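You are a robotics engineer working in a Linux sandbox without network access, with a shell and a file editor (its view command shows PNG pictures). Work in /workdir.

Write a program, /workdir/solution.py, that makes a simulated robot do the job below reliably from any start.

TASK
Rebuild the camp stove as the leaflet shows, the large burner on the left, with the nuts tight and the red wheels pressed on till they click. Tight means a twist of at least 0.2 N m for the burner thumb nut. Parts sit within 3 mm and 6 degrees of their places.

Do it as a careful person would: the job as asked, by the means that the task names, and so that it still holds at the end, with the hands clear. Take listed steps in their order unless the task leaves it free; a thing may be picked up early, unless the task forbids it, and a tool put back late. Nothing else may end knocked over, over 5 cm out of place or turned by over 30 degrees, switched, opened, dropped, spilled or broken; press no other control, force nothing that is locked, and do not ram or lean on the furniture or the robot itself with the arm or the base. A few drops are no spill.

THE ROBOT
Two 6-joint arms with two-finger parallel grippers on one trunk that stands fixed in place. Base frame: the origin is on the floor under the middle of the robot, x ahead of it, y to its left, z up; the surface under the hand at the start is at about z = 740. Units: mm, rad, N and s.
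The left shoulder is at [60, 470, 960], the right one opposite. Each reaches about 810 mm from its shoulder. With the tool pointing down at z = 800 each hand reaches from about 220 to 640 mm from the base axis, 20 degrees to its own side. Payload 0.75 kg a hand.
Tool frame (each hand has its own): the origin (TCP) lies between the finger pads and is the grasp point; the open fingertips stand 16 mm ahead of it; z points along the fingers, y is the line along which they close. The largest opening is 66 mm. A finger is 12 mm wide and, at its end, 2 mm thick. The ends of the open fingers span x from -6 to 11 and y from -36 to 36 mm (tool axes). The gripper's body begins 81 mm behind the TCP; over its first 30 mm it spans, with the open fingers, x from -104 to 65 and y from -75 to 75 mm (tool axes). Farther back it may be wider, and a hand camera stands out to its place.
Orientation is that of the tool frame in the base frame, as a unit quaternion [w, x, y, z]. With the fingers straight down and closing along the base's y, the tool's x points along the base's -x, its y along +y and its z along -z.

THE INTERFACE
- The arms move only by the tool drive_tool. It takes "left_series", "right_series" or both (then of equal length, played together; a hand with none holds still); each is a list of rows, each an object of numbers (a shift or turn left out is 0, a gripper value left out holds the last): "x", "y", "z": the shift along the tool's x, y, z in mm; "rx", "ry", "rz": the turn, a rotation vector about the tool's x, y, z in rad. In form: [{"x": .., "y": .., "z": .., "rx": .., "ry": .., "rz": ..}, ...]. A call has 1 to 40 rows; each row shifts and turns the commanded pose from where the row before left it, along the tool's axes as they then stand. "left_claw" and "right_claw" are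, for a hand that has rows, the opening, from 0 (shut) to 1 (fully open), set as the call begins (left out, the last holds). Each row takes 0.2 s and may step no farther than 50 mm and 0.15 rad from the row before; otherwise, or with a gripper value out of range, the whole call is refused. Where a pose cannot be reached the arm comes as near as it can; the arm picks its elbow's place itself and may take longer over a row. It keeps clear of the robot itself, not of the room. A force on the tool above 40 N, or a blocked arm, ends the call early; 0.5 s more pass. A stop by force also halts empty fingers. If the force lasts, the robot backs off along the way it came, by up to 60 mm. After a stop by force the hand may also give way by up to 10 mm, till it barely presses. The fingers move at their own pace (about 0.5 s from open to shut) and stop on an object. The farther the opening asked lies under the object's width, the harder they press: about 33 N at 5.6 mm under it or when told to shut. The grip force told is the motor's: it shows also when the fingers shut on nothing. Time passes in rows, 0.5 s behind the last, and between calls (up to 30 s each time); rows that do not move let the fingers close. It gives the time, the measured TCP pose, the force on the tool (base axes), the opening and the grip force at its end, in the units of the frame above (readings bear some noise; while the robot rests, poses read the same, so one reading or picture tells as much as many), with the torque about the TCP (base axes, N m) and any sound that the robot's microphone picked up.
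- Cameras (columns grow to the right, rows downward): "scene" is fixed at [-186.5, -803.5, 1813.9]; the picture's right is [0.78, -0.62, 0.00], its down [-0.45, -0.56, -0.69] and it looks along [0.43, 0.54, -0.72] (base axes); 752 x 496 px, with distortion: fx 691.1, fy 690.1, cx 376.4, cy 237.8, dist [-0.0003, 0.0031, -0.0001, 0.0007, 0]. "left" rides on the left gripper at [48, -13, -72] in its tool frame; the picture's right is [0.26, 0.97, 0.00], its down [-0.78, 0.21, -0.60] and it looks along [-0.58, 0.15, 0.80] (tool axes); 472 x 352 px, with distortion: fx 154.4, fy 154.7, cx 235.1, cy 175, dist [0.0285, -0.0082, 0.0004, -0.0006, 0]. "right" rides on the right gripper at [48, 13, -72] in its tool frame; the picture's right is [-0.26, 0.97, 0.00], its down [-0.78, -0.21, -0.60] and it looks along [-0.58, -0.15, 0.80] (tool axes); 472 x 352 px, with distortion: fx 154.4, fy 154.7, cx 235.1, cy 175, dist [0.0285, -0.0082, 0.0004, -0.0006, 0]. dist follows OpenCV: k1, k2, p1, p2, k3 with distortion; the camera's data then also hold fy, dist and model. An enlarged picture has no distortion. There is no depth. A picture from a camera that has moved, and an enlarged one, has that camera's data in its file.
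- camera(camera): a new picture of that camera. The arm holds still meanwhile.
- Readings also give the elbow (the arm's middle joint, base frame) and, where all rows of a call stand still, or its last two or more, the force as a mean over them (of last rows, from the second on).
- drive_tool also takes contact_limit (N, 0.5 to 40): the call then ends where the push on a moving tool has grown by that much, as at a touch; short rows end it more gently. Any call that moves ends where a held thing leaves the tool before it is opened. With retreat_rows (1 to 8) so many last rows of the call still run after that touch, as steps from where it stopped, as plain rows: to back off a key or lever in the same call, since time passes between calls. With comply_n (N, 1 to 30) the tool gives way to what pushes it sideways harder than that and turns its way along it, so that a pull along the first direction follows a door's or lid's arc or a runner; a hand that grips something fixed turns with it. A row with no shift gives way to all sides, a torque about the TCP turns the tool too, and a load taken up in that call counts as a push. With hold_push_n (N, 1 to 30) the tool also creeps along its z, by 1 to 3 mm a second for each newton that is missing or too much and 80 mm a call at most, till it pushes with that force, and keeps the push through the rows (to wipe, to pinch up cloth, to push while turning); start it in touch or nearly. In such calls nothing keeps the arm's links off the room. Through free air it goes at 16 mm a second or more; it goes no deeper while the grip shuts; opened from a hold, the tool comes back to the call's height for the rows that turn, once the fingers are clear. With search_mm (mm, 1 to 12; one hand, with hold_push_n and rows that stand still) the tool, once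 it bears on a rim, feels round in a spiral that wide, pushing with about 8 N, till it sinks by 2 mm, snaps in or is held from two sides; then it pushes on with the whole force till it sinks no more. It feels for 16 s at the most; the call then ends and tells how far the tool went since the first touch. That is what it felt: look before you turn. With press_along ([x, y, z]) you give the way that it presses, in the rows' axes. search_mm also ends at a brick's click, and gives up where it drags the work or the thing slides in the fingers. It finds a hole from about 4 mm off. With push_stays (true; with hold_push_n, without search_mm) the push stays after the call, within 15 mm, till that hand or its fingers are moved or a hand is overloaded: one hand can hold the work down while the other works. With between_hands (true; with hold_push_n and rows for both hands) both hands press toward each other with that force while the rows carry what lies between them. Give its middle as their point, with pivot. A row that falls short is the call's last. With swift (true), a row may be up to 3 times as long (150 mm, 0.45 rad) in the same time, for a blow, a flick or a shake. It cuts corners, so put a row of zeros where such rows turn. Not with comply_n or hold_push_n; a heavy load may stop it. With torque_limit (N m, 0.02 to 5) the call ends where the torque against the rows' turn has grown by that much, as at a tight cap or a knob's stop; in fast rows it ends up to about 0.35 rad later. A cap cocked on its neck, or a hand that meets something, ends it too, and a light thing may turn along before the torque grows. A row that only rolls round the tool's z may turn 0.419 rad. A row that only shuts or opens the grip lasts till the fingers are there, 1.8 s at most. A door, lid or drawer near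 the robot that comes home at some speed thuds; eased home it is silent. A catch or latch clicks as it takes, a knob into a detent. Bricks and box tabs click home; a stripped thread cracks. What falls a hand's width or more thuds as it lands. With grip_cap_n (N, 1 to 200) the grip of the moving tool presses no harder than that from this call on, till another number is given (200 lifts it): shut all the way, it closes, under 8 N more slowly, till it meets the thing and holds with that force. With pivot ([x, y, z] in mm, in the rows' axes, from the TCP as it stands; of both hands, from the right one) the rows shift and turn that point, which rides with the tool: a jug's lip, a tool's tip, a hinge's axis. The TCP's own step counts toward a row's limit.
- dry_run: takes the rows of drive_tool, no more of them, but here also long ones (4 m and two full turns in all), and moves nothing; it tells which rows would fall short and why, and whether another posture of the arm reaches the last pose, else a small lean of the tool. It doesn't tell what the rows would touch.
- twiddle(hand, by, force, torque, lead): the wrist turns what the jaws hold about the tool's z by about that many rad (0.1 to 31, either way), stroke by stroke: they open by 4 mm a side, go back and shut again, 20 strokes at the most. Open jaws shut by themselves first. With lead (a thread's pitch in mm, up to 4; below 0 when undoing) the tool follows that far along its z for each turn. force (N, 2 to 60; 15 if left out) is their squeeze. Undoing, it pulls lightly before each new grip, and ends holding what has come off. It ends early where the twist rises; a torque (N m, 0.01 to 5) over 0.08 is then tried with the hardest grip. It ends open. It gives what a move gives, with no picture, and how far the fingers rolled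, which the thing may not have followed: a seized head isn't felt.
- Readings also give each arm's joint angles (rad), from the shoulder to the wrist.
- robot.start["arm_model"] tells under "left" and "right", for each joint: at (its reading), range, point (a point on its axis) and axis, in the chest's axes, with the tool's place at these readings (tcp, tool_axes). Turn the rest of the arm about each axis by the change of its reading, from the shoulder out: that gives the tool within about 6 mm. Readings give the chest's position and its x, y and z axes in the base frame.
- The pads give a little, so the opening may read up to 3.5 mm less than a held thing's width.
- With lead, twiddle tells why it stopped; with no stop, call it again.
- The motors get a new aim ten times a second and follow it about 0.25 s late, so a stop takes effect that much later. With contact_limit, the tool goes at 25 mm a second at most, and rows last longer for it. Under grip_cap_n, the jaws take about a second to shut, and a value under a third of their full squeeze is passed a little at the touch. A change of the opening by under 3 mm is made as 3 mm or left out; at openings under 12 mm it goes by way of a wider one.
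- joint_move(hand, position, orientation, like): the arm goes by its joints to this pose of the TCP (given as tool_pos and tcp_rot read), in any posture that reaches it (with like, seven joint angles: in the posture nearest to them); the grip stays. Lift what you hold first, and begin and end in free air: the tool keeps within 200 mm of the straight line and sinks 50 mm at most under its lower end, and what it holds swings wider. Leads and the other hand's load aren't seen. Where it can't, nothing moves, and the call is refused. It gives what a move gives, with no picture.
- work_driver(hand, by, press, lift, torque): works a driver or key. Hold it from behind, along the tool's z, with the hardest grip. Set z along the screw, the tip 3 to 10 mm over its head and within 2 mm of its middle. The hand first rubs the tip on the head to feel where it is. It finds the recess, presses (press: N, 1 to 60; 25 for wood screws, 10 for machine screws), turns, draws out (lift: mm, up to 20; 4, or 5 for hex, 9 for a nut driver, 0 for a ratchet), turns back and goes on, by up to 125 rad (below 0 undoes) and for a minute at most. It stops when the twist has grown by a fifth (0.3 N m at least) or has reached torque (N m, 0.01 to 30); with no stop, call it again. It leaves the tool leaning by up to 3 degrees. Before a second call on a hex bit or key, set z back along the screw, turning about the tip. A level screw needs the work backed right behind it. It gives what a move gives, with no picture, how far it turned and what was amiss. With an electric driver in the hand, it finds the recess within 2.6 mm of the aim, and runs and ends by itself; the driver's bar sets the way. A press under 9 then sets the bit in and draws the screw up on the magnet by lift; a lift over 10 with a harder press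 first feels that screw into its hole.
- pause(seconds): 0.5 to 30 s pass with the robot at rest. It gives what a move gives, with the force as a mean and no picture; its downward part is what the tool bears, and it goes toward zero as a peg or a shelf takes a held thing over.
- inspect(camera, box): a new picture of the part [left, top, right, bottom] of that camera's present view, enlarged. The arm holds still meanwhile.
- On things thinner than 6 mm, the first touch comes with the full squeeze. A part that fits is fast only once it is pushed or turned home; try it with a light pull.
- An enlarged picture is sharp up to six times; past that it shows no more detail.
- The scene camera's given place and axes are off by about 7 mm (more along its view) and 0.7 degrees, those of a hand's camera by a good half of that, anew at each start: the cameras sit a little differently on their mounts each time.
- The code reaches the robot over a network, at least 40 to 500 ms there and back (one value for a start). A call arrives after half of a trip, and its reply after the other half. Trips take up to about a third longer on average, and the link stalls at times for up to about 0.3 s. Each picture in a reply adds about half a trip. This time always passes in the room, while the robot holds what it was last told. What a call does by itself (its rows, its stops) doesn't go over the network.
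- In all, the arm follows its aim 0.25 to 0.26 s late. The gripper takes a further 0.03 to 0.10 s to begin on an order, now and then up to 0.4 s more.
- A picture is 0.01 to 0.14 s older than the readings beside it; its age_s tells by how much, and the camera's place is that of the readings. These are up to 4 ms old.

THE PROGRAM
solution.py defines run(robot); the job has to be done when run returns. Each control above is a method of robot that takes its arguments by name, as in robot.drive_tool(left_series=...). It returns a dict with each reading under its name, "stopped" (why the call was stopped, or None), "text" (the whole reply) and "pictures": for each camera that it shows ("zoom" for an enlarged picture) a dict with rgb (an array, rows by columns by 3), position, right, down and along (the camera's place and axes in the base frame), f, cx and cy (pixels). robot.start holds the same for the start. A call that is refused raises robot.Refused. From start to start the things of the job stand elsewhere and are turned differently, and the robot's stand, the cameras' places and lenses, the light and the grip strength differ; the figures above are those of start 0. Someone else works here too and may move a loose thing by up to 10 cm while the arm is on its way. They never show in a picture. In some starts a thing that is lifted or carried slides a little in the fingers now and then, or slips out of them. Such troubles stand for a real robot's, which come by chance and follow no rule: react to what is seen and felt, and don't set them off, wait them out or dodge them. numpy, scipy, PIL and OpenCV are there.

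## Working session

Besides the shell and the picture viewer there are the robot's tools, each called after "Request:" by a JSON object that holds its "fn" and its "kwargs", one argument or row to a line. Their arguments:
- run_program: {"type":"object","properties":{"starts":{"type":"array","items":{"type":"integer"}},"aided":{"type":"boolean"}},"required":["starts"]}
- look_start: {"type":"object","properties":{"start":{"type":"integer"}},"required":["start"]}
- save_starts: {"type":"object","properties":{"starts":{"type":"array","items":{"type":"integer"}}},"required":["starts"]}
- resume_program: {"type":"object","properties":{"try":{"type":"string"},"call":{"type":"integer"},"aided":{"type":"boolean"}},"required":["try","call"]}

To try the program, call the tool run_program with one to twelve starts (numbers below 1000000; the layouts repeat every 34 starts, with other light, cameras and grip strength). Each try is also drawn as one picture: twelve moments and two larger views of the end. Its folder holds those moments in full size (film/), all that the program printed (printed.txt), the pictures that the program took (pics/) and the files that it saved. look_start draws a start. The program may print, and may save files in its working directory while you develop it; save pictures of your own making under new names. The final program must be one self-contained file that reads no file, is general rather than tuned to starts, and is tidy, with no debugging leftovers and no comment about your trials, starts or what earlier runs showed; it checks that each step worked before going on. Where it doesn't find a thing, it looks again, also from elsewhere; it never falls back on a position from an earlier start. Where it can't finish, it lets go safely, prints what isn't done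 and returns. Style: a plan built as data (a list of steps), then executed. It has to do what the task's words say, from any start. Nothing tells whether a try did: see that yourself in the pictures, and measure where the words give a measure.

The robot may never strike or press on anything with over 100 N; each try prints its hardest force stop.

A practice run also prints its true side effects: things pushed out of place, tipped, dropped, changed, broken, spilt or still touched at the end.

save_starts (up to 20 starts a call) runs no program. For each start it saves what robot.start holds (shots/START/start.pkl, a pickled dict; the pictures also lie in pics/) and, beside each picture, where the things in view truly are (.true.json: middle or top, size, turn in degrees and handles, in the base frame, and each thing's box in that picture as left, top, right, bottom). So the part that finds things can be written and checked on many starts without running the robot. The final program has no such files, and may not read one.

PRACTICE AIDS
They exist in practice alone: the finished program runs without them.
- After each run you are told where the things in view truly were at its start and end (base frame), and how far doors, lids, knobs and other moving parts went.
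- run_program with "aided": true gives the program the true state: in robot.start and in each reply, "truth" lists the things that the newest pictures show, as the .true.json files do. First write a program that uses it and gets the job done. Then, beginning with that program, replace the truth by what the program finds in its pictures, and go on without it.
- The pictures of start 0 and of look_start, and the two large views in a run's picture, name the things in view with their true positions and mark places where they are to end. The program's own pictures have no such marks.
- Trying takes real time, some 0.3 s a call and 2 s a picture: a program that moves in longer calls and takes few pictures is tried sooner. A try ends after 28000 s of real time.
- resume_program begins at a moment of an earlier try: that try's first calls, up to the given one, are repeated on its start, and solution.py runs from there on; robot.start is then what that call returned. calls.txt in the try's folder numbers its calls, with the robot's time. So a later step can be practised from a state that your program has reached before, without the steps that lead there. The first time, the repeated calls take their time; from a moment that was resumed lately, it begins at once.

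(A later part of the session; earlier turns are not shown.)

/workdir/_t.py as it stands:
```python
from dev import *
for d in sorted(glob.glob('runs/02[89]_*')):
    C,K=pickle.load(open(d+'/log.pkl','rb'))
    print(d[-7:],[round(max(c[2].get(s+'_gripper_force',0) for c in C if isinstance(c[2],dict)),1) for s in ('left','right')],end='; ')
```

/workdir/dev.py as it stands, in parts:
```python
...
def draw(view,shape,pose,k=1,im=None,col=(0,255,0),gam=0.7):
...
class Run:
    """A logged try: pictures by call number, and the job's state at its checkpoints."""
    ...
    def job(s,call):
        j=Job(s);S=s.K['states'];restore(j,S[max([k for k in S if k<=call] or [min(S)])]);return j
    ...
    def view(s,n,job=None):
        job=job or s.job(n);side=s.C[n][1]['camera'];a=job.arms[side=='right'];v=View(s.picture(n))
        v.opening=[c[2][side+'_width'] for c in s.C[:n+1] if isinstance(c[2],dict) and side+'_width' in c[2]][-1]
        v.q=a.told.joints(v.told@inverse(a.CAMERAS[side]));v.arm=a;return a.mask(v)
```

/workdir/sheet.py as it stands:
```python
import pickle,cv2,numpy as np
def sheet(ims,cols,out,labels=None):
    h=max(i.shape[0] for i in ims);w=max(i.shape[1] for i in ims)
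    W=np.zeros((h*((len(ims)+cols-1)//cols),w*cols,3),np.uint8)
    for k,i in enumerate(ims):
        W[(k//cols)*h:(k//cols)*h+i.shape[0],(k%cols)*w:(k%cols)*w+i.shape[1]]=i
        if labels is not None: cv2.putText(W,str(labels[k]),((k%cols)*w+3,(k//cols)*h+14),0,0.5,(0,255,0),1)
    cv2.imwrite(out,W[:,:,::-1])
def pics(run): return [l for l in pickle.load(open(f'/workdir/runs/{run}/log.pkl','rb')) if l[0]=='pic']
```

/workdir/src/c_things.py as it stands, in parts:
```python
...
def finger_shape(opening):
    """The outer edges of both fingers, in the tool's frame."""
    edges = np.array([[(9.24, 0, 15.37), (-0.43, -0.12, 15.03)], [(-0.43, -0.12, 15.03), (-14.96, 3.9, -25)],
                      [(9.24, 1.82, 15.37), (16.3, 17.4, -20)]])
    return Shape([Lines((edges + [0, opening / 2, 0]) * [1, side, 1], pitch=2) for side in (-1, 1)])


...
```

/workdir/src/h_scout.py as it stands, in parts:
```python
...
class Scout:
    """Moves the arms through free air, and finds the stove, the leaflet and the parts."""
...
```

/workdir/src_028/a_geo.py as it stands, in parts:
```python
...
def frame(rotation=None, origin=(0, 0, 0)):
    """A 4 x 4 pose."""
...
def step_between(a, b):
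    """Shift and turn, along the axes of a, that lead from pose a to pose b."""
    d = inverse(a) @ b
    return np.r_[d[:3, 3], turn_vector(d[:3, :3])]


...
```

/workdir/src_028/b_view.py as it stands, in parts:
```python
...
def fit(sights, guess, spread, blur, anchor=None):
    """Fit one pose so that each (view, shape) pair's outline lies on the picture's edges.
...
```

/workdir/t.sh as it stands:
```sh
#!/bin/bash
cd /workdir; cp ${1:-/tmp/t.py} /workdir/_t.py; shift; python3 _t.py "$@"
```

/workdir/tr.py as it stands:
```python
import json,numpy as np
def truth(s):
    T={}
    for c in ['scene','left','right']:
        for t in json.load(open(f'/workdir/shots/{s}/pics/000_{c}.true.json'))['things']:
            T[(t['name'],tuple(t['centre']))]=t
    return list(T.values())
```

```bash
cd /workdir && cat src/h_scout.py src/d_chain.py; cat src/c_things.py
```

```text
# ---------------------------------------------------------------- getting to know the table

class Scout:
    """Moves the arms through free air, and finds the stove, the leaflet and the parts."""

    # Looks at the stove: aim along the stove, distance, turn of the hand, lean of the hand, opening.
    STOVE_LOOKS = [(0, 300, 0, .2, 66), (0, 270, .9, .1, 46), (0, 270, -.9, .1, 23), (-80, 230, 0, .6, 35),
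                   (80, 230, .5, .55, 56), (0, 380, -.5, .5, 0), (0, 220, 0, 0, 0)]
    # Looks at the table: the left camera's place and the hand's lean; the right arm mirrors them.
    SURVEYS = [[(330, 140, 1160, 0), (430, 140, 1120, .32), (430, 440, 1130, .32), (330, 440, 1160, 0)],
               [(250, 250, 1080, -.1), (400, 30, 1040, .1), (520, 150, 1060, .35), (560, 440, 1060, .35),
                (400, 580, 1060, .1), (250, 520, 1080, -.1)]]
    SURVEY_BOXES = [[45, 2, 245, 151], [227, 2, 427, 151]]
    FINGER_BOX = [140, 100, 330, 242]

    def __init__(self, robot):
        self.robot, self.bench = robot, Bench()
        self.arms = [Arm(robot, side, robot.start) for side in ("left", "right")]

    @staticmethod
    def home(arm):
        return frame(aim(0, 0), [300, np.sign(arm.shoulder[1]) * 480, 1020])

    def park(self, arm):
        if length(step_between(arm.pose, self.home(arm))[:3]) > 40:
            arm.follow(self.bench.route(arm, self.home(arm)), rest=0)

    def travel(self, arm, goal, **options):
        """Take one hand to the goal, with the other out of the way."""
        for other in self.arms:
            if other is not arm:
                self.park(other)
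        arm.follow(self.bench.route(arm, goal), **options)

    def vantage(self, arm, point, distance, turned=0.0, lean=0.1):
        """A pose from which the hand's camera sees a point, clear of the fingers."""
        poses = []
        for more in np.arange(0, 0.91 - lean, 0.1):
            rotation = aim(arm.heading_to(point) + turned, lean + more)
            pose = frame(rotation, point - rotation @ (arm.mount[:3, 3] + distance * unit([-0.25, 0, 0.97])))
            poses.append(shifted(pose, max(900 - pose[2, 3], 0) * UP))
        return next((pose for pose in poses if arm.chain.room(pose) > 0.08), arm.drawn_in(poses[0], 0.08))

    def survey_pose(self, arm, x, y, z, lean):
        side = np.sign(arm.shoulder[1])
        rotation = aim(-0.26 * side, lean)
        return arm.drawn_in(frame(rotation, [x, side * y, z] - rotation @ [48, 0, -72]), 0.03)

    def overviews(self):
        """Views of the whole table: from the fixed camera first, then from the hands."""
        yield View(self.robot.camera(camera="scene")["pictures"]["scene"]), 0.015
        for arm in self.arms:
            for look in self.SURVEYS[0][:2]:
                self.travel(arm, self.survey_pose(arm, *look), opening=0)
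                yield arm.look(), 0.06

    def prepare(self):
        """Find the stove, calibrate both arms by it and find the parts."""
        self.bench = Bench()
        self.arms = [Arm(self.robot, arm.side, self.robot.pause(seconds=0.5)) for arm in self.arms]
        for arm in self.arms:
            arm.jump(self.home(arm))
        self.find_stove()
        for arm in self.arms:
            self.calibrate(arm)
        self.survey(calibrating=True)

    def find_stove(self):
        """Find the stove and the leaflet. The stove, set level at its known height, anchors all that follows."""
        shape, best = Shape(STOVE_BODIES), Fit(None)
        places = np.mgrid[330:700:12, -290:291:12].reshape(2, -1).T
        groups = [[upright([x, y, STOVE_TOP], yaw) for x, y in places] for yaw in np.arange(48) * np.pi / 24]
        for view, sway in self.overviews():
            found = best_fit([fit([(view, shape)], guess, [10, 10, 10, sway, sway, .1], 7)
                              for guess in likeliest(view, shape, groups, 8, 8)])
            say('stove', found.score, found.count, found.pose[:3, 3], yaw_of(found.pose))  #dev
            if found.score > best.score:
                best, best_view = found, view
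            if best.score > 0.45:
                break
        if best.score < 0.34:
            raise Trouble("the stove is not to be seen")
        eye, middle = best_view.pose[:3, 3], best.pose[:3, 3]
        middle = eye + (middle - eye) * (STOVE_TOP - eye[2]) / (middle[2] - eye[2])
        self.bench.stove = upright(middle, yaw_of(best.pose))
        best_view.pose = self.bench.stove @ inverse(best.pose) @ best_view.pose
        self.find_leaflet(best_view)

    def find_leaflet(self, view):
        places = np.mgrid[550:900:12, -350:351:12].reshape(2, -1).T
        groups = [[upright([x, y, TABLE], yaw) for x, y in places] for yaw in np.arange(-8, 9) * 0.05]
        found = best_fit([fit([(view, LEAFLET_SHAPE)], guess, [15, 15, 5, .02, .02, .1], 8)
                          for guess in likeliest(view, LEAFLET_SHAPE, groups, 8, 4)])
        say('leaflet', found.score, found.count, found.pose[:3, 3], yaw_of(found.pose))  #dev
        if found.score > 0.6 and found.count > 50:
            self.bench.leaflet = upright([*found.pose[:2, 3], TABLE], yaw_of(found.pose))

    def sight_stove(self, arm, view, sway):
        """Improve an arm's calibration by a view of the stove, which may be off by sway (rad)."""
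        stove, shape = self.bench.stove, self.bench.stove_shape()
        if len(trace(view, outline_in(view, shape, stove), stove)[0]) < 250:
            return
        steps = np.arange(-sway, sway + 0.01, 0.025)
        guesses = [view.pose @ frame(turn([a, b, c])) @ inverse(view.pose) @ stove
                   for a in steps for b in steps for c in steps[::2]]
        found = best_fit([fit([(view, shape)], guess, [15, 15, 15, .08, .08, .08], 7)
                          for guess in likeliest(view, shape, [guesses], 7, 5 if sway > 0.05 else 2)])
        if found.score > 0.45:
            arm.add_sighting(view, found, stove)
            misfits = arm.calibrate()
            say('  sighting', arm.side, found.score, found.count, step_between(stove, found.pose)[:3], misfits)  #dev
            arm.paints += list(view.colours(place(found.pose, STOVE_PAINT)))
        else: say('  no sighting', found.score, found.count)  #dev

    def calibrate(self, arm):
        """Learn where the fingers and the camera truly are from views of the fingers and of the stove."""
        for attempt in range(3):
            stove_views, finger_views = [], []
            for along, distance, turned, lean, opening in self.STOVE_LOOKS:
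                pose = self.vantage(arm, place(self.bench.stove, [along, 0, 0]), distance, turned + 0.2 * attempt, lean)
                if pose is None:
                    continue
                self.travel(arm, pose, opening=opening)
                stove_views.append(arm.look(place(self.bench.stove, 1.15 * STOVE_RIM)))
                if opening:
                    finger_views.append(arm.look(box=self.FINGER_BOX))
            fingers_found = arm.find_fingers(finger_views)
            for view in stove_views:
                self.sight_stove(arm, arm.mask(view), [0.15, 0.1, 0.1, 0.05][min(len(arm.sightings), 3)])
            if fingers_found and len(arm.sightings) >= 4:
                return
        raise Trouble(f"the {arm.side} camera could not be calibrated")

    def nearest_arm(self, point):
        return min(self.arms, key=lambda arm: length(point - arm.shoulder))

    def views_of(self, point, radius):
        """Views of the surroundings of a point, each from another side."""
        arm = self.nearest_arm(point)
        for distance, turned, lean in ((1.8, 0, 0.15), (2.0, 0.8, 0.35), (2.0, -0.8, 0.35)):
            pose = self.vantage(arm, point, max(distance * radius, 190), turned, lean)
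            if pose is not None:
                self.travel(arm, pose, opening=0)
                yield arm.look(point + circle(radius, 0))

    def local_stove(self, view, *placed):
        """Where the stove lies as seen from close by, with further parts placed on it."""
        bench = self.bench
        sight = [(view, bench.stove_shape(placed))]
        near, wide = (fit(sight, bench.stove, [2.5, 2.5, 1.5, .006, .006, .008], blur) for blur in (1.2, 3))
        found = wide if wide.score > 1.05 * near.score else near
        say('  local stove', found.score, found.count, step_between(bench.stove, found.pose) * [1, 1, 1, 57, 57, 57])  #dev
        if found.score < 0.45:
            raise Trouble("the stove is not where it was")
        if length(step_between(bench.stove, found.pose)[:2]) > 2:
            bench.stove = upright([*found.pose[:2, 3], STOVE_TOP], yaw_of(found.pose))
        return found.pose

    def refind_stove(self):
        """Make sure of the stove's place, in case it has been pushed."""
        stove, shape = self.bench.stove, self.bench.stove_shape()
        shifts = np.mgrid[-120:121:10, -120:121:10].reshape(2, -1).T
        groups = [[stove @ upright([x, y, 0], yaw) for x, y in shifts] for yaw in np.arange(-8, 9) * 0.08]
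        for view in self.views_of(stove[:3, 3], 210):
            found = best_fit([fit([(view, shape)], guess, [10, 10, 2, .006, .006, .1], 7)
                              for guess in [stove, *likeliest(view, shape, groups, 7, 4)]])
            say('  refound stove', found.score, found.count, step_between(stove, found.pose) * [1, 1, 1, 57, 57, 57])  #dev
            if found.score > 0.5:
                self.bench.stove = upright([*found.pose[:2, 3], STOVE_TOP], yaw_of(found.pose))
                return
        raise Trouble("the stove is not to be seen")

    def spot_parts(self, views, low, high):
        """Add the missing parts that the views show on the table between two corners, or on the stove."""
        bench, known = self.bench, len(self.bench.loose)
        bench.loose += find_parts([bench.screen(view) for view in views], bench.missing(),
                                  Grid(low, high, TABLE + 12, 1.5), bench.loose)
        if bench.missing():
            rim = place(bench.stove, STOVE_RIM)
            burners = [Part(KINDS["thumb nut"], bench.stove @ upright([x, 0, 0])) for x in BURNER_X.values()]
            found = find_parts([view.without(bench.mounted()) for view in views], bench.missing(),
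                               Grid(rim.min(0), rim.max(0), STOVE_TOP + 10, 1.5), bench.loose + burners)
            bench.loose += [part for part in found if part.score > 0.45]
        for part in bench.loose[known:]: say('  part', part.kind.name, part.middle, np.degrees(angle_between(UP, part.pose[:3, 2])), part.score)  #dev

    def survey(self, calibrating=False):
        """Look the whole table over for the loose parts; look again from elsewhere if some are missing."""
        bench, views = self.bench, []
        for looks in self.SURVEYS:
            for arm in sorted(self.arms, key=lambda arm: abs(arm.pose[1, 3])):
                taken = []
                for look in looks:
                    self.travel(arm, self.survey_pose(arm, *look), opening=0)
                    taken += [arm.look(box=box) for box in self.SURVEY_BOXES]
                for view in taken if calibrating else ():
                    self.sight_stove(arm, arm.mask(view), 0.025)
                    if bench.leaflet is None:
                        self.find_leaflet(view)
                views += [arm.mask(view) for view in taken]
            bench.loose = []
            self.spot_parts(views, (180, -700), (860, 700))
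            if not bench.missing() and all(part.score > 0.33 for part in bench.loose):
                break
        if calibrating:
            bench.table_points = [part.middle for part in bench.loose] + list(place(bench.stove, STOVE_RIM))
            if bench.leaflet is not None:
                bench.table_points += list(place(bench.leaflet, LEAFLET_CORNERS[:2]))
            for view in views:
                bench.note_ground(view)

    def search(self, point):
        """Look for the missing parts: round a point first, then everywhere."""
        bench, views, known = self.bench, [], list(self.bench.loose)
        for view in self.views_of(point, 150):
            views.append(view)
            bench.loose = list(known)
            self.spot_parts(views, point - 200, point + 200)
            if not bench.missing() and all(part.score > 0.45 for part in bench.loose[len(known):]):
                return
        self.survey()


# ---------------------------------------------------------------- the arm's links

def about_y(a):
    c, s = np.cos(a), np.sin(a)
    return np.array([[c, 0, s], [0, 1, 0], [-s, 0, c]])


def about_z(a):
    c, s = np.cos(a), np.sin(a)
    return np.array([[c, -s, 0], [s, c, 0], [0, 0, 1]])


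def aim(heading, lean):
    """Tool orientation: closing axis level, fingers leaning from straight down toward the heading."""
    return about_z(heading) @ about_y(np.pi - lean)


class Chain:
    """Waist, shoulder, elbow, forearm roll, wrist pitch and wrist roll, with the errors of their readings."""

    UPPER, FORE, HAND, BEND = 305.94, 300.0, 200.0, 0.1974
    LOW = np.array([-2.2, -1.2, 0.40, -1.6, 0.30, -2.9])
    HIGH = np.array([2.2, 1.21, 2.85, 1.6, 2.12, 2.9])

    def __init__(self, shoulder, errors=np.zeros(18)):
        self.shoulder, self.errors = np.array(shoulder, float), errors
        self.base = nudged(frame(None, shoulder), errors[6:12])
        self.tip = nudged(np.eye(4), errors[12:])

    def tool(self, joints):
        q = joints + self.errors[:6]
        upper, fore = q[1] + self.BEND, q[1] + q[2]
        wrist = self.UPPER * about_y(upper)[:, 2] + self.FORE * about_y(fore)[:, 2]
        rotation = about_z(q[0]) @ about_y(fore) @ about_z(q[3]) @ about_y(q[4]) @ about_z(q[5])
        return self.base @ frame(rotation, about_z(q[0]) @ wrist + self.HAND * rotation[:, 2]) @ self.tip

    def joints(self, pose):
        """Readings at which the tool has this pose; out of reach, the elbow comes out straighter than it can be."""
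        pose = inverse(self.base) @ pose @ inverse(self.tip)
        x, y, z = pose[:3, 3] - self.HAND * pose[:3, 2]
        span = max(np.sqrt(x * x + y * y + z * z), 10.0)
        cosine = (span ** 2 - self.UPPER ** 2 - self.FORE ** 2) / (2 * self.UPPER * self.FORE)
        elbow = np.arccos(min(cosine, 1.0)) - max(cosine - 1, 0)
        upper = np.arctan2(np.hypot(x, y), z) - np.arctan2(self.FORE * np.sin(elbow),
                                                           self.UPPER + self.FORE * np.cos(elbow))
        waist = np.arctan2(y, x)
        rest = (about_z(waist) @ about_y(upper + elbow)).T @ pose[:3, :3]
        return np.array([waist, upper - self.BEND, elbow + self.BEND, np.arctan2(rest[1, 2], rest[0, 2]),
                         np.arccos(np.clip(rest[2, 2], -1, 1)), np.arctan2(rest[2, 1], -rest[2, 0])]) - self.errors[:6]

    def room(self, pose):
        """How far (rad) the nearest joint is from the end of its working range; below zero, out of reach."""
        q = self.joints(pose)
        return min((q - self.LOW).min(), (self.HIGH - q).min())

    def jacobian(self, joints):
        """Shift (mm) and turn of the tool, in base axes, for each joint."""
        here = self.tool(joints)
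        moved = [self.tool(joints + step) for step in 1e-5 * np.eye(6)]
        steps = [np.r_[pose[:3, 3] - here[:3, 3], turn_vector(pose[:3, :3] @ here[:3, :3].T)] for pose in moved]
        return np.array(steps).T / 1e-5


# ---------------------------------------------------------------- the things of the job
# The stove's frame lies on top of its body, midway between the posts; x leads to the small burner, y to the back.

TABLE, BOARD, STOVE_TOP = 740.0, 748.0, 787.5
BURNER_X = {"large": -80.0, "small": 80.0}
SPINDLE_Y = -90.0
POST_TOP, STUD_TOP, SPINDLE_TOP = 41.0, 57.5, 15.0

POST = [(0, 0, 0), (48.9, 0, .7), (48.9, 2.5, .5), (45.9, 5.4, 1), (8.8, 5.4, 1), (8.8, 37.4, .5), (6.5, 40.8, .3),
        (2.9, 40.8, .5), (2.9, 55.4, .5), (1.4, 57.4, .3), (0, 57.4, 0)]
SPINDLE = [(0, 0, 0), (8.9, 0, .5), (8.9, 3.8, 1), (2.85, 3.8, 1), (2.85, 12.4, .5), (1.35, 14.8, .5), (0, 14.8, 0)]
STOVE_BODIES = [Lines(rounded_box(-150.2, 150.2, -60.1, 68.2, 8, 0)),
                Lines(rounded_box(-27.8, 27.8, -101.35, -78.7, 0, 0), pitch=3),
                Lines(rounded_box(-160, 160, -118, 77.8, 13.7, -3.2), 0.5),
                *(Lathe(POST, (x, 0, 0)) for x in BURNER_X.values()),
                *(Lathe(SPINDLE, (x, SPINDLE_Y, 0)) for x in BURNER_X.values())]


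class Kind:
    """A kind of part. Its frame lies in the middle of its underside.

    face is a (radius, height) at which its colour shows, ledge one at which a fingertip can bear on it;
    circles are the radii seen from above, grip the width between the fingers, extras boxes on the turned body.
    """

    def __init__(self, name, colour, profile, face, circles, grip=None, grip_height=1.0, extras=(), ledge=None):
        self.name, self.colour, self.profile, self.extras = name, colour, profile, extras
        self.radius = max(corner[0] for corner in profile)
        self.foot = max(corner[0] for corner in profile if corner[1] < 1)
        self.height = max([corner[1] for corner in profile] + [high[2] for _, _, high in extras])
        self.face, self.ledge = face, ledge or face
        self.rides_post = 8 < profile[0][0] < 15
        self.fits_both = not name.startswith(tuple(BURNER_X))
        self.count = 2 if self.fits_both or "ribbed" in name else 1
        self.circles = [(radius, 1 / len(circles)) for radius in circles]
        self.grip, self.grip_height = grip or 2 * self.radius, grip_height
        self.shape = Shape(self.bodies(np.eye(4)))
        self.solids = [circle(radius, height) for radius, height, _ in profile if height > 0]
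        self.solids += [place(upright((0, 0, 0), yaw), [(x, y, top) for x in (x0, x1) for y in (y0, y1)])
                        for yaw, (x0, y0, _), (x1, y1, top) in extras]

    def bodies(self, pose):
        return [Lathe(self.profile, pose[:3, 3], min(2.5, self.radius / 10)),
                *(Block(pose @ upright((0, 0, 0), yaw), low, high, 0.6) for yaw, low, high in self.extras)]

    def hull(self, margin=0.0):
        return np.vstack([circle(self.radius + margin, z) for z in (-margin, self.height + margin)])


def bored(radius, rim, bore, chamfer, height=8.0):
    """Profile of a disc with a chamfered bore, from the corners of its rim."""
    return [(bore + chamfer, 0, 0), *rim, (bore + chamfer, height, 1), (bore, height - chamfer, 1),
            (bore, chamfer, 1 if radius > 15 else 0), (bore + chamfer, 0, 0)]


def burner_kinds(size, dish, ring, plate):
    """The parts of one burner, by their radii."""
    dish_rim = [(dish - 14, 0, 0), (dish, 5.8, .5), (dish, 7, 1), (dish - 1, 7, 0), (dish - 14, 2.3, 0),
                (16.6, 2.3, .5), (16.6, 11.4, .5), (16.1, 12, .5)]
    ribbed_rim = [(ring - 1, 0, .2), (ring - 1, 6.5, .1), (0.9 * ring, 8, 1)]
    plain_rim = [(ring, 0, .5), (ring, 7.5, .5), (ring - 0.3, 8, 1)]
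    plate_rim = [(plate, 0, 1), (plate, 7.5, 1), (plate - 0.5, 8, .3)]
    return [Kind(f"{size} dish", "steel", bored(dish, dish_rim, 9.75, 1.2, 12), face=(dish - 12, 6),
                 circles=(dish, dish, 10), grip=33.2, grip_height=3.5, ledge=(dish / 2 + 3, 2.3)),
            Kind(f"{size} ribbed ring", "brass", bored(ring, ribbed_rim, 9.75, 1.2), face=(ring / 2 + 4, 8),
                 circles=(ring - 1.5, 10)),
            Kind(f"{size} plain ring", "steel", bored(ring, plain_rim, 9.75, 1.2), face=(ring / 2 + 5, 8),
                 circles=(ring, ring, 10)),
            Kind(f"{size} plate", "black", bored(plate, plate_rim, 3.8, 1.4), face=(plate / 2 + 3, 8),
                 circles=(plate,))]


NUT_RIM = [(12.4, 0.5, .3), (12.4, 11, .2), (11.8, 12, 1)]
WHEEL = [(0, 0, 0), (15.8, 0, .6), (15.8, 15.5, 1), (8, 17, 0), (0, 17, 0)]
SUPPORT_RING = [(50, 0, 1), (56, 0, 1), (56, 6.5, 1), (50, 6.5, 1), (50, 0, 0)]
SUPPORT_ARM = [((50.9, -3.7, 0), (55.7, 3.7, 66)), ((22.3, -3.7, 55.3), (55.7, 3.7, 66))]
KINDS = {kind.name: kind for kind in [
    *burner_kinds("large", 46, 28, 29), *burner_kinds("small", 38, 21, 22),
    Kind("thumb nut", "steel", bored(12, NUT_RIM, 3.25, 1.0, 12), face=(7.5, 12), circles=(11.8, 11.8, 3.8),
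         grip=25, grip_height=3.0),
    Kind("red wheel", "red", WHEEL, face=(8, 16), circles=(15.8,), grip=32, grip_height=5.0),
    Kind("pan support", "black", SUPPORT_RING, face=(53, 6.5), circles=(50, 56), grip=7.3, grip_height=54.0,
         extras=[(k * np.pi / 2, low, high) for k in range(4) for low, high in SUPPORT_ARM])]}


def finger_shape(opening):
    """The outer edges of both fingers, in the tool's frame."""
    edges = np.array([[(9.24, 0, 15.37), (-0.43, -0.12, 15.03)], [(-0.43, -0.12, 15.03), (-14.96, 3.9, -25)],
                      [(9.24, 1.82, 15.37), (16.3, 17.4, -20)]])
    return Shape([Lines((edges + [0, opening / 2, 0]) * [1, side, 1], pitch=2) for side in (-1, 1)])


def finger_hulls(opening):
    """Corners of a convex body round each finger, in the tool's frame."""
    corners = np.array([(-0.5, 0, 15.3), (9.3, 0, 15.5), (-0.5, 2, 15.3), (9.3, 2, 15.5), (21, 3, -22), (17, 18, -20),
                        (-13, 18, -20), (28, 5, -42), (26, 32, -42), (-24, 32, -45), (-27, 7, -60), (-27, 42, -78),
                        (26, 42, -78), (26, 7, -78)])
    return [(corners + [0, opening / 2, 0]) * [1, side, 1] for side in (-1, 1)]


STOVE_RIM = np.array(rounded_box(-160, 160, -118, 77.8, 13.7, 0))[:, 0]
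STOVE_HULL = np.vstack([STOVE_RIM, STOVE_RIM + (TABLE - STOVE_TOP) * UP])
GAS_INLET = np.array([(x, y, -12) for x in (100, 135) for y in (70, 88)], float)
STOVE_PAINT = np.array([(x, y, 0) for x in (-60, -50, -40, 40, 50, 60) for y in (-105, -90, -75)], float)

# The leaflet's frame lies in the middle of its lower edge; it leans back along x.
LEAFLET_CORNERS = np.array([(0, 212, 0), (0, -212, 0), (151, -212, 261.5), (151, 212, 261.5)], float)
LEAFLET_SHAPE = Shape([Lines(list(zip(LEAFLET_CORNERS, np.roll(LEAFLET_CORNERS, 1, 0))), pitch=8)])


def tint(colours, paint):
    """Redness, blueness and brightness of colours, measured against the stove's paint."""
    red, green, blue = np.moveaxis(np.log(colours / paint + 0.01), -1, 0)
    return red - green, blue - green, green


def looks(name, colours, paint):
    """How well (0 to 1) colours agree with a material."""
    red, blue, bright = tint(colours, paint)
    above = lambda value, limit, soft=0.04: np.clip(0.5 + (value - limit) / (2 * soft), 0, 1)
    grey = above(-red, -0.09) * above(blue, -0.05)
    return {"red": above(red, 0.30) * above(blue, -0.3), "brass": above(-blue, 0.28, 0.08) * above(-red, -0.4),
            "steel": grey * above(bright, -1.1, 0.15), "black": grey * above(-bright, 0.72, 0.15),
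            "mirror": above(-red, -0.15) * above(blue, -0.22),
            "wood": above(red, 0.04, 0.02) * above(-blue, -0.02, 0.02) * above(blue, -0.4)}[name]
```

```bash
cd /workdir && cat src/b_view.py dev.py
```

```text
# ---------------------------------------------------------------- pictures and outline fitting

class View:
    """A picture with its lens and the pose of its camera."""

    def __init__(self, picture):
        self.rgb = picture["rgb"]
        self.height, self.width = self.rgb.shape[:2]
        self.f = np.array([picture["f"], picture.get("fy", picture["f"])])
        self.middle = np.array([picture["cx"], picture["cy"]])
        self.dist = np.asarray(picture.get("dist", np.zeros(5)), float)
        axes = np.array([picture["right"], picture["down"], picture["along"]]).T
        self.pose = frame(Rotation.from_matrix(axes).as_matrix(), picture["position"])
        self.told = self.pose
        self.free = np.ones((self.height, self.width), np.uint8)
        self.tones = cv2.GaussianBlur(np.sqrt(self.rgb.astype(np.float32) + 4), (0, 0), 0.7)
        grain = cv2.Sobel(self.tones, cv2.CV_32F, 1, 0, scale=0.125)
        self.grain = max(float(np.percentile(np.linalg.norm(grain, axis=2), 30)), 0.01)

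    def pixels(self, points):
        """Pixels of points given in the camera's frame."""
        depth = np.maximum(points[..., 2], 1e-3)
        x, y = np.clip(points[..., 0] / depth, -2.2, 2.2), np.clip(points[..., 1] / depth, -2.2, 2.2)
        k1, k2, p1, p2, _ = self.dist
        r2 = np.minimum(x * x + y * y, 4.5)
        gain = 1 + k1 * r2 + k2 * r2 * r2
        u = x * gain + 2 * p1 * x * y + p2 * (r2 + 2 * x * x)
        v = y * gain + p1 * (r2 + 2 * y * y) + 2 * p2 * x * y
        return np.stack([u, v], -1) * self.f + self.middle

    def project(self, points):
        return self.pixels(place(inverse(self.pose), points))

    def scale(self, point):
        """Pixels per millimetre at a point."""
        return self.f[0] / max(place(inverse(self.pose), point)[2], 30.0)

    def shows(self, uv, border=3):
        """Which pixels lie in the picture and are not covered."""
        u, v = np.rint(uv[..., 0]).astype(int), np.rint(uv[..., 1]).astype(int)
        inside = (u >= border) & (v >= border) & (u < self.width - border) & (v < self.height - border)
        return inside & (self.free[np.clip(v, 0, self.height - 1), np.clip(u, 0, self.width - 1)] > 0)

    def colours(self, points):
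        """Colours of those points that the picture shows."""
        uv = self.project(points)
        u, v = np.rint(uv[self.shows(uv)]).astype(int).T
        return self.rgb[v, u].astype(float)

    def cover(self, points, margin=2):
        """Blank out what lies behind the convex body that these points span."""
        points = place(inverse(self.pose), points)
        points = points[points[:, 2] > 3]
        if len(points) > 2:
            hull = cv2.convexHull(np.rint(self.pixels(points)).astype(np.int32))
            cv2.fillConvexPoly(self.free, hull, 0)
            cv2.polylines(self.free, [hull], True, 0, max(1, int(2 * margin)))

    def without(self, parts):
        """A copy of the view in which these parts are blanked out."""
        view = copy.copy(self)
        view.free = self.free.copy()
        for part in parts:
            view.cover(place(part.pose, part.kind.hull(1)))
        return view

    def edges(self, uv, normal, reach, keep=4):
        """Offsets and weights of the clearest edges along each normal."""
        steps = np.arange(-np.ceil(reach) - 1, np.ceil(reach) + 1.01, 0.5)
        along = normal[:, ::-1] * [-1, 1]
        lines = []
        for side in (-1.5, 0.0, 1.5):
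            at = ((uv + side * along)[:, None] + steps[None, :, None] * normal[:, None]).astype(np.float32)
            lines.append(cv2.remap(self.tones, at[..., 0], at[..., 1], cv2.INTER_CUBIC,
                                   borderMode=cv2.BORDER_REPLICATE))
        mean = sum(lines) / 3
        slope = np.linalg.norm(mean[:, 2:] - mean[:, :-2], axis=2)
        sideways = np.linalg.norm(lines[2] - lines[0], axis=2)[:, 2:-2] / 3
        before, peak, after = slope[:, :-2], slope[:, 1:-1], slope[:, 2:]
        offset = steps[2:-2] + 0.25 * (before - after) / np.minimum(before - 2 * peak + after, -1e-6)
        clear = np.maximum(peak - 1.5 * sideways - 1.5 * self.grain, 0) * (peak > before) * (peak >= after)
        clear = clear * self.shows(at[:, 2:-2] - 1.5 * along[:, None], 1)
        best = np.argsort(-clear, axis=1)[:, :keep]
        clear = np.take_along_axis(clear, best, 1)
        return np.take_along_axis(offset, best, 1), clear / (clear + 0.08 + 2 * self.grain)


def edge_field(tones, grain):
    """Edge strength (0 to 1) as the size of a complex number, with twice the normal's angle as its phase."""
    dx, dy = (cv2.Sobel(tones, cv2.CV_32F, *order, scale=0.125) for order in ((1, 0), (0, 1)))
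    doubled = (dx * dx - dy * dy).sum(2) + 2j * (dx * dy).sum(2)
    size = np.abs(doubled) + 1e-9
    clear = np.maximum(np.sqrt(size) - 1.5 * grain, 0)
    return doubled / size * clear / (clear + 0.08 + 2 * grain)


def trace(view, outline, pose):
    """The part of an outline that a view shows: its points, pixels, normals and weights."""
    points, tangents, weights = outline
    local = inverse(view.pose) @ pose
    seen = place(local, points)
    uv = view.pixels(seen)
    along = unit(view.pixels(place(local, points + 0.05 * tangents)) - uv)
    keep = view.shows(uv) & (seen[:, 2] > 10)
    return points[keep], uv[keep], along[keep][:, ::-1] * [1, -1], weights[keep]


def outline_in(view, shape, pose):
    return shape.outline(place(inverse(pose), view.pose[:3, 3]))


class Fit:
    """A fitted pose, the share of the outline that was found, how many points were sought, the covariance."""

    def __init__(self, pose, score=0.0, count=0, cov=None):
        self.pose, self.score, self.count, self.cov = pose, score, count, cov


def fit(sights, guess, spread, blur, anchor=None):
    """Fit one pose so that each (view, shape) pair's outline lies on the picture's edges.

    spread says how far (mm and rad, along the shape's axes) the pose may lie from the anchor;
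    blur is the distance in mm over which edges attract at first.
    """
    pose, anchor = guess, guess if anchor is None else anchor
    prior = np.diag(1 / np.asarray(spread, float) ** 2)
    scales = [view.scale(guess[:3, 3]) for view, _ in sights]
    finest = max(0.7 / max(scales), 0.15)
    rounds = max(2, int(np.log(max(blur / finest, 1)) / 0.35) + 1)
    for k, reach in enumerate(np.r_[np.geomspace(max(blur, finest), finest, rounds), finest]):
        if k in (0, rounds - 1):
            outlines = [outline_in(view, shape, pose) for view, shape in sights]
        rows = []
        for (view, _), outline, scale in zip(sights, outlines, scales):
            points, uv, normal, weights = trace(view, outline, pose)
            if len(points):
                sigma = max(0.7, reach * scale)
                offset, clear = view.edges(uv, normal, 2.5 * sigma + 1)
                moved = np.stack([view.project(place(pose @ probe, points)) for probe in PROBES], 2)
                jacobian = ((moved - uv[..., None]) * normal[..., None]).sum(1) / PROBE_SIZES
                rows.append((jacobian / sigma, offset / sigma, clear, weights))
        if sum(len(row[3]) for row in rows) < 12:
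            return Fit(guess)
        jacobian, offset, clear, weights = (np.concatenate(column) for column in zip(*rows))
        astray, step = step_between(anchor, pose), np.zeros(6)
        for _ in range(4):
            miss = offset - (jacobian @ step)[:, None]
            pull = clear * np.exp(-0.5 * miss ** 2)
            share = 0.5 * weights[:, None] * pull / (pull.sum(1, keepdims=True) + 0.1)
            normal_matrix = (jacobian.T * share.sum(1)) @ jacobian + prior
            step = np.linalg.solve(normal_matrix, jacobian.T @ (share * offset).sum(1) - prior @ astray)
        pose = nudged(pose, step)
    found = (clear * np.exp(-0.25 * miss ** 2)).max(1)
    return Fit(pose, float(found @ weights / weights.sum()), len(weights), np.linalg.inv(normal_matrix))


PROBE_SIZES = np.array([0.1, 0.1, 0.1, 0.001, 0.001, 0.001])
PROBES = [nudged(np.eye(4), step) for step in np.diag(PROBE_SIZES)]


def likeliest(view, shape, groups, slack, keep):
    """The few poses whose outlines best meet the picture's edges, give or take slack (mm).

    The poses come in groups that lie close enough together to share one outline.
    """
    field = edge_field(view.tones, view.grain)
    field = cv2.GaussianBlur(field.real, (0, 0), 1.0) + 1j * cv2.GaussianBlur(field.imag, (0, 0), 1.0)
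    size = max(1.0, slack * view.scale(groups[0][len(groups[0]) // 2][:3, 3]))
    disc = cv2.getStructuringElement(cv2.MORPH_ELLIPSE, (2 * int(0.7 * size) + 1,) * 2)
    maps = np.array([cv2.GaussianBlur(cv2.dilate((field * np.exp(-1j * k * np.pi / 4)).real * view.free, disc),
                                      (0, 0), 0.4 * size) for k in range(8)])
    maps = maps - 0.7 * np.roll(maps, 4, axis=0)
    ranked = []
    for poses in groups:
        points, tangents, weights = outline_in(view, shape, poses[len(poses) // 2])
        every = slice(None, None, max(1, len(points) // 130))
        local = (inverse(view.pose) @ np.array(poses)).transpose(0, 2, 1)
        uv, ahead = (view.pixels(p[every] @ local[:, :3, :3] + local[:, 3:, :3]) for p in (points, points + tangents))
        angle = np.arctan2(*(ahead - uv).transpose(2, 0, 1))
        u, v = np.clip(np.rint(uv), 0, [view.width - 1, view.height - 1]).astype(int).transpose(2, 0, 1)
        scores = (maps[np.rint(-angle * 8 / np.pi).astype(int) % 8, v, u] * view.shows(uv)) @ weights[every]
        ranked += [(scores[k] / weights[every].sum(), poses[k]) for k in np.argsort(-scores)[:4 * keep]]
    chosen = []
    for _, pose in sorted(ranked, key=lambda entry: -entry[0]):
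        apart = [np.abs(place(pose, points[::9]) - place(other, points[::9])).max() for other in chosen]
        if len(chosen) < keep and min(apart, default=np.inf) > 1.8 * slack:
            chosen.append(pose)
    return chosen


def best_fit(fits):
    return max(fits, key=lambda found: found.score * found.count ** 0.3)


# ---------------------------------------------------------------- shapes

def circle(radius, height, count=24):
    a = np.linspace(0, 2 * np.pi, count, endpoint=False)
    return np.c_[radius * np.cos(a), radius * np.sin(a), height + 0 * a]


class Lathe:
    """A turned body: its (radius, height) profile, with a weight for the edge at each corner."""

    GRID = 4

    def __init__(self, profile, at=(0, 0, 0), pitch=2.5):
        profile = np.array(profile, float)
        self.at, self.profile, self.pitch = np.array(at, float), profile, pitch
        self.radius, self.top = profile[:, 0].max(), profile[:, 1].max()
        self.solid = np.zeros((int(self.top * self.GRID) + 3, int(self.radius * self.GRID) + 3), np.uint8)
        cv2.fillPoly(self.solid, [np.rint(profile[:, :2] * self.GRID * 16).astype(np.int32)], 1, shift=4)
        self.solid = cv2.erode(self.solid, np.ones((3, 3), np.uint8))
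        rings = []
        for radius, height, weight in profile:
            if weight > 0:
                ring = circle(radius, height, max(16, int(2 * np.pi * radius / pitch)))
                rings.append(np.c_[ring, unit(np.cross(UP, ring)), np.full(len(ring), weight)])
        self.rings = np.vstack(rings)

    def curves(self, eye):
        rows = [self.rings]
        eye = eye - self.at
        for (r0, z0, _), (r1, z1, _) in zip(self.profile[:-1], self.profile[1:]):
            if abs(r0 - r1) < 0.01 and z1 - z0 > 8 and length(eye[:2]) > 1.5 * r0:
                z = np.linspace(z0 + 1, z1 - 1, int((z1 - z0) / self.pitch) + 1)
                for side in (-1, 1):
                    a = np.arctan2(eye[1], eye[0]) + side * np.arccos(r0 / length(eye[:2]))
                    rows.append(np.c_[r0 * np.cos(a) + 0 * z, r0 * np.sin(a) + 0 * z, z,
                                      0 * z, 0 * z, 1 + 0 * z, 1 + 0 * z])
        rows = np.vstack(rows)
        return rows[:, :3] + self.at, rows[:, 3:6], rows[:, 6]

    def hides(self, points, eye):
        """Which points this body hides from the eye."""
        start, way = points - self.at, unit(eye - points)
        rise = np.where(np.abs(way[:, 2]) < 1e-3, 1e-3, way[:, 2])
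        ends = np.sort(np.c_[-start[:, 2], self.top - start[:, 2]] / rise[:, None], axis=1)
        nearest = -(start[:, :2] * way[:, :2]).sum(1) / np.maximum((way[:, :2] ** 2).sum(1), 1e-6)
        chord = self.radius / np.maximum(np.linalg.norm(way[:, :2], axis=1), 1e-3)
        first = np.maximum(np.maximum(ends[:, 0], nearest - chord), 0.3)
        last = np.minimum(ends[:, 1], nearest + chord)
        near = (last > first) & (np.linalg.norm(start[:, :2] + nearest[:, None] * way[:, :2], axis=1) < self.radius)
        far = first[near, None] + (last - first)[near, None] * np.linspace(0, 1, 20) ** 1.5
        ray = start[near, None] + far[..., None] * way[near, None]
        row = np.clip(np.rint(ray[..., 2] * self.GRID), -1, self.solid.shape[0] - 1).astype(int)
        column = np.minimum(np.rint(np.hypot(ray[..., 0], ray[..., 1]) * self.GRID), self.solid.shape[1] - 1)
        near[near] = self.solid[row, column.astype(int)].any(1)
        return near


class Lines:
    """Straight edges, given as (from, to) pairs; they hide nothing."""

    def __init__(self, segments, weight=1.0, pitch=4.0):
        rows = []
        for a, b in np.array(segments, float):
            count = max(1, int(length(b - a) / pitch))
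            along = (np.arange(count)[:, None] + 0.5) / count
            rows.append(np.c_[a + along * (b - a), np.tile(unit(b - a), (count, 1))])
        self.rows, self.weight = np.vstack(rows), weight

    def curves(self, eye):
        return self.rows[:, :3], self.rows[:, 3:], np.full(len(self.rows), self.weight)

    def hides(self, points, eye):
        return np.zeros(len(points), bool)


class Block(Lines):
    """A box between two corners, in the axes of a pose."""

    def __init__(self, pose, low, high, weight=1.0):
        self.back, self.corners = inverse(pose), np.array([low, high], float)
        ends = [np.roll([[0, a, b], [1, a, b]], axis, 1) for axis in range(3) for a in (0, 1) for b in (0, 1)]
        super().__init__([place(pose, self.corners[end, range(3)]) for end in ends], weight, 3.0)

    def hides(self, points, eye):
        start = place(self.back, points)
        way = place(self.back, eye) - start + 1e-9
        crossings = np.sort(((self.corners + [[0.2], [-0.2]])[:, None] - start) / way, axis=0)
        return np.maximum(crossings[0].max(1), 0) < crossings[1].min(1)


class Shape:
    """Bodies whose edges are sought, and further bodies that only hide them."""

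    def __init__(self, bodies, screens=()):
        self.bodies, self.screens = list(bodies), list(screens)

    def outline(self, eye):
        points, tangents, weights = (np.concatenate(c) for c in zip(*(b.curves(eye) for b in self.bodies)))
        seen = np.ones(len(points), bool)
        for body in self.bodies + self.screens:
            seen[seen] = ~body.hides(points[seen], eye)
        return points[seen], tangents[seen], weights[seen]


def rounded_box(x0, x1, y0, y1, corner, z):
    """Edges of a level rectangle with rounded corners."""
    points = []
    for k, (x, y) in enumerate([(x1 - corner, y1 - corner), (x0 + corner, y1 - corner),
                                (x0 + corner, y0 + corner), (x1 - corner, y0 + corner)]):
        for a in (k + np.linspace(0, 1, 5 if corner else 1)) * np.pi / 2:
            points.append((x + corner * np.cos(a), y + corner * np.sin(a), z))
    return list(zip(points, points[1:] + points[:1]))
import glob,pickle,json,time
_KEEP={};_N=[0,0]
def say(*a): pass
for _f in sorted(glob.glob('/workdir/src/[a-y]_*.py')): exec(compile(open(_f).read(),_f,'exec'))
from sheet import sheet,pics
from tr import truth
np.set_printoptions(suppress=True,linewidth=200,precision=2)
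def draw(view,shape,pose,k=1,im=None,col=(0,255,0),gam=0.7):
    if im is None:
        im=cv2.resize(((view.rgb/255.)**gam*255).astype(np.uint8),None,fx=k,fy=k,interpolation=cv2.INTER_CUBIC)
        m=cv2.resize(view.free,None,fx=k,fy=k,interpolation=cv2.INTER_NEAREST)==0
        im[m,2]=im[m,2]//2+70
    if shape is not None:
      _,uv,_,_=trace(view,outline_in(view,shape,pose),pose)
      for u,v in (uv+0.5)*k-0.5:
        im[int(round(v)),int(round(u))]=col
    return im
def stove_truth(s):
    b=[t for t in truth(s%34) if t['name']=='stove body'][0]
    return upright([*b['centre'][:2],787],np.radians(b['yaw']))@frame(None,[0,15,0])
import pickle as _pickle
_w=open('/workdir/wrap.py').read();exec(_w[_w.index('def _state'):_w.index('_RESUME = None')])
class Run:
    """A logged try: pictures by call number, and the job's state at its checkpoints."""
    def __init__(s,name):
        s.d=sorted(glob.glob(f'/workdir/runs/{name}*'))[0];s.C,s.K=pickle.load(open(s.d+'/log.pkl','rb'))
        F=sorted((f for f in glob.glob(s.d+'/pics/*.png') if not f.split('/')[-1].startswith('000_')),key=lambda f:int(f.split('/')[-1].split('_')[0]))
        N=[n for n,c in enumerate(s.C) if c[0] in('camera','inspect') and isinstance(c[2],dict)]
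        s.F=dict(zip(N,F[-len(N):]))
        s.start=dict(s.C[0][2]);s.start['pictures']={c:dict(p,rgb=np.zeros((352,472,3),np.uint8)) for c,p in s.start['pictures'].items()}
    def job(s,call):
        j=Job(s);S=s.K['states'];restore(j,S[max([k for k in S if k<=call] or [min(S)])]);return j
    def picture(s,n): return dict(list(s.C[n][2]['pictures'].values())[0],rgb=cv2.imread(s.F[n])[:,:,::-1].copy())
    def view(s,n,job=None):
        job=job or s.job(n);side=s.C[n][1]['camera'];a=job.arms[side=='right'];v=View(s.picture(n))
        v.opening=[c[2][side+'_width'] for c in s.C[:n+1] if isinstance(c[2],dict) and side+'_width' in c[2]][-1]
        v.q=a.told.joints(v.told@inverse(a.CAMERAS[side]));v.arm=a;return a.mask(v)
```

```bash
cd /workdir && cat > /tmp/t.py <<'E'
from dev import *
R=Run('033_start39');j=R.job(73)
N=[n for n,c in enumerate(R.C[:29]) if c[0]=='inspect' and c[1].get('box')==Scout.FINGER_BOX]
print(N)
ims=[]
a=j.arms[0]
sights=[]
for n in N:
    v=R.view(n,j);print(n,v.opening)
    b=copy.copy(v);b.pose=a.mount;b.free=np.ones_like(v.free)
    ims.append(draw(b,finger_shape(v.opening),np.eye(4),1))
    b=copy.copy(b);b.pose=a.CAMERAS['left'];sights.append((b,finger_shape(v.opening)))
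for x in (-6,0,6):
  for y in (-4,0,4):
    for z in (0,6,12):
        f=fit(sights, frame(None, [x, y, z]), [4, 4, 4, .005, .005, .005], 3, np.eye(4))
        print(x,y,z,round(f.score,3),f.count,step_between(np.eye(4),f.pose)*[1,1,1,57,57,57],np.sqrt(np.diag(f.cov))*[1,1,1,57,57,57])
print(a.chain.errors, j.arms[1].chain.errors)
print(ims[0].shape)
im=np.vstack([np.hstack(ims[:3]),np.hstack((ims[3:]+ims)[:3])])
cv2.imwrite('pics/a.png',im[:,:,::-1])
E
./t.sh
```

```text
[12, 15, 18, 21, 24]
12 65.7
15 46.0
18 22.8
21 35.0
24 55.9
-6 -4 0 0.915 435 [-2.18  1.55 11.69  0.14  0.17  0.16] [0.04 0.02 0.11 0.09 0.09 0.06]
-6 -4 6 0.917 435 [-2.18  1.55 11.69  0.14  0.17  0.16] [0.04 0.02 0.11 0.09 0.09 0.06]
-6 -4 12 0.915 435 [-2.18  1.55 11.69  0.14  0.17  0.16] [0.04 0.02 0.11 0.09 0.09 0.06]
-6 0 0 0.914 435 [-2.18  1.55 11.69  0.14  0.17  0.16] [0.04 0.02 0.11 0.09 0.09 0.06]
-6 0 6 0.915 435 [-2.18  1.55 11.69  0.14  0.17  0.16] [0.04 0.02 0.11 0.09 0.09 0.06]
-6 0 12 0.915 435 [-2.18  1.55 11.69  0.14  0.17  0.16] [0.04 0.02 0.11 0.09 0.09 0.06]
-6 4 0 0.424 429 [-3.17  1.15  4.52 -0.05  0.11 -0.31] [0.05 0.03 0.14 0.1  0.15 0.11]
-6 4 6 0.915 435 [-2.18  1.55 11.69  0.14  0.17  0.16] [0.04 0.02 0.11 0.09 0.09 0.06]
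-6 4 12 0.915 435 [-2.18  1.55 11.69  0.14  0.17  0.16] [0.04 0.02 0.11 0.09 0.09 0.06]
0 -4 0 0.915 435 [-2.18  1.55 11.69  0.14  0.17  0.16] [0.04 0.02 0.11 0.09 0.09 0.06]
0 -4 6 0.915 435 [-2.18  1.55 11.69  0.14  0.17  0.16] [0.04 0.02 0.11 0.09 0.09 0.06]
0 -4 12 0.915 435 [-2.18  1.55 11.69  0.14  0.17  0.16] [0.04 0.02 0.11 0.09 0.09 0.06]
0 0 0 0.917 435 [-2.18  1.55 11.69  0.14  0.17  0.16] [0.04 0.02 0.11 0.09 0.09 0.06]
0 0 6 0.917 435 [-2.18  1.55 11.69  0.14  0.17  0.16] [0.04 0.02 0.11 0.09 0.09 0.06]
0 0 12 0.915 435 [-2.18  1.55 11.69  0.14  0.17  0.16] [0.04 0.02 0.11 0.09 0.09 0.06]
0 4 0 0.915 435 [-2.18  1.55 11.69  0.14  0.17  0.16] [0.04 0.02 0.11 0.09 0.09 0.06]
0 4 6 0.915 435 [-2.18  1.55 11.69  0.14  0.17  0.16] [0.04 0.02 0.11 0.09 0.09 0.06]
0 4 12 0.917 435 [-2.18  1.55 11.69  0.14  0.17  0.16] [0.04 0.02 0.11 0.09 0.09 0.06]
6 -4 0 0.917 435 [-2.18  1.55 11.69  0.14  0.17  0.16] [0.04 0.02 0.11 0.09 0.09 0.06]
6 -4 6 0.917 435 [-2.18  1.55 11.69  0.14  0.17  0.16] [0.04 0.02 0.11 0.09 0.09 0.06]
6 -4 12 0.914 435 [-2.18  1.55 11.69  0.14  0.17  0.16] [0.04 0.02 0.11 0.09 0.09 0.06]
6 0 0 0.915 435 [-2.18  1.55 11.69  0.14  0.17  0.16] [0.04 0.02 0.11 0.09 0.09 0.06]
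6 0 6 0.915 435 [-2.18  1.55 11.69  0.14  0.17  0.16] [0.04 0.02 0.11 0.09 0.09 0.06]
6 0 12 0.917 435 [-2.18  1.55 11.69  0.14  0.17  0.16] [0.04 0.02 0.11 0.09 0.09 0.06]
6 4 0 0.915 435 [-2.18  1.55 11.69  0.14  0.17  0.16] [0.04 0.02 0.11 0.09 0.09 0.06]
6 4 6 0.915 435 [-2.18  1.55 11.69  0.14  0.17  0.16] [0.04 0.02 0.11 0.09 0.09 0.06]
6 4 12 0.915 435 [-2.18  1.55 11.69  0.14  0.17  0.16] [0.04 0.02 0.11 0.09 0.09 0.06]
[-0.02 -0.    0.   -0.04 -0.04 -0.03  6.4  47.51  3.63  0.    0.   -0.01  1.5  -0.54 -1.2   0.    0.   -0.  ] [ -0.03  -0.    -0.     0.04   0.03   0.02 -12.81  44.21  -0.89   0.     0.    -0.01  -0.68   0.5    0.3   -0.    -0.     0.  ]
(351, 472, 3)
```

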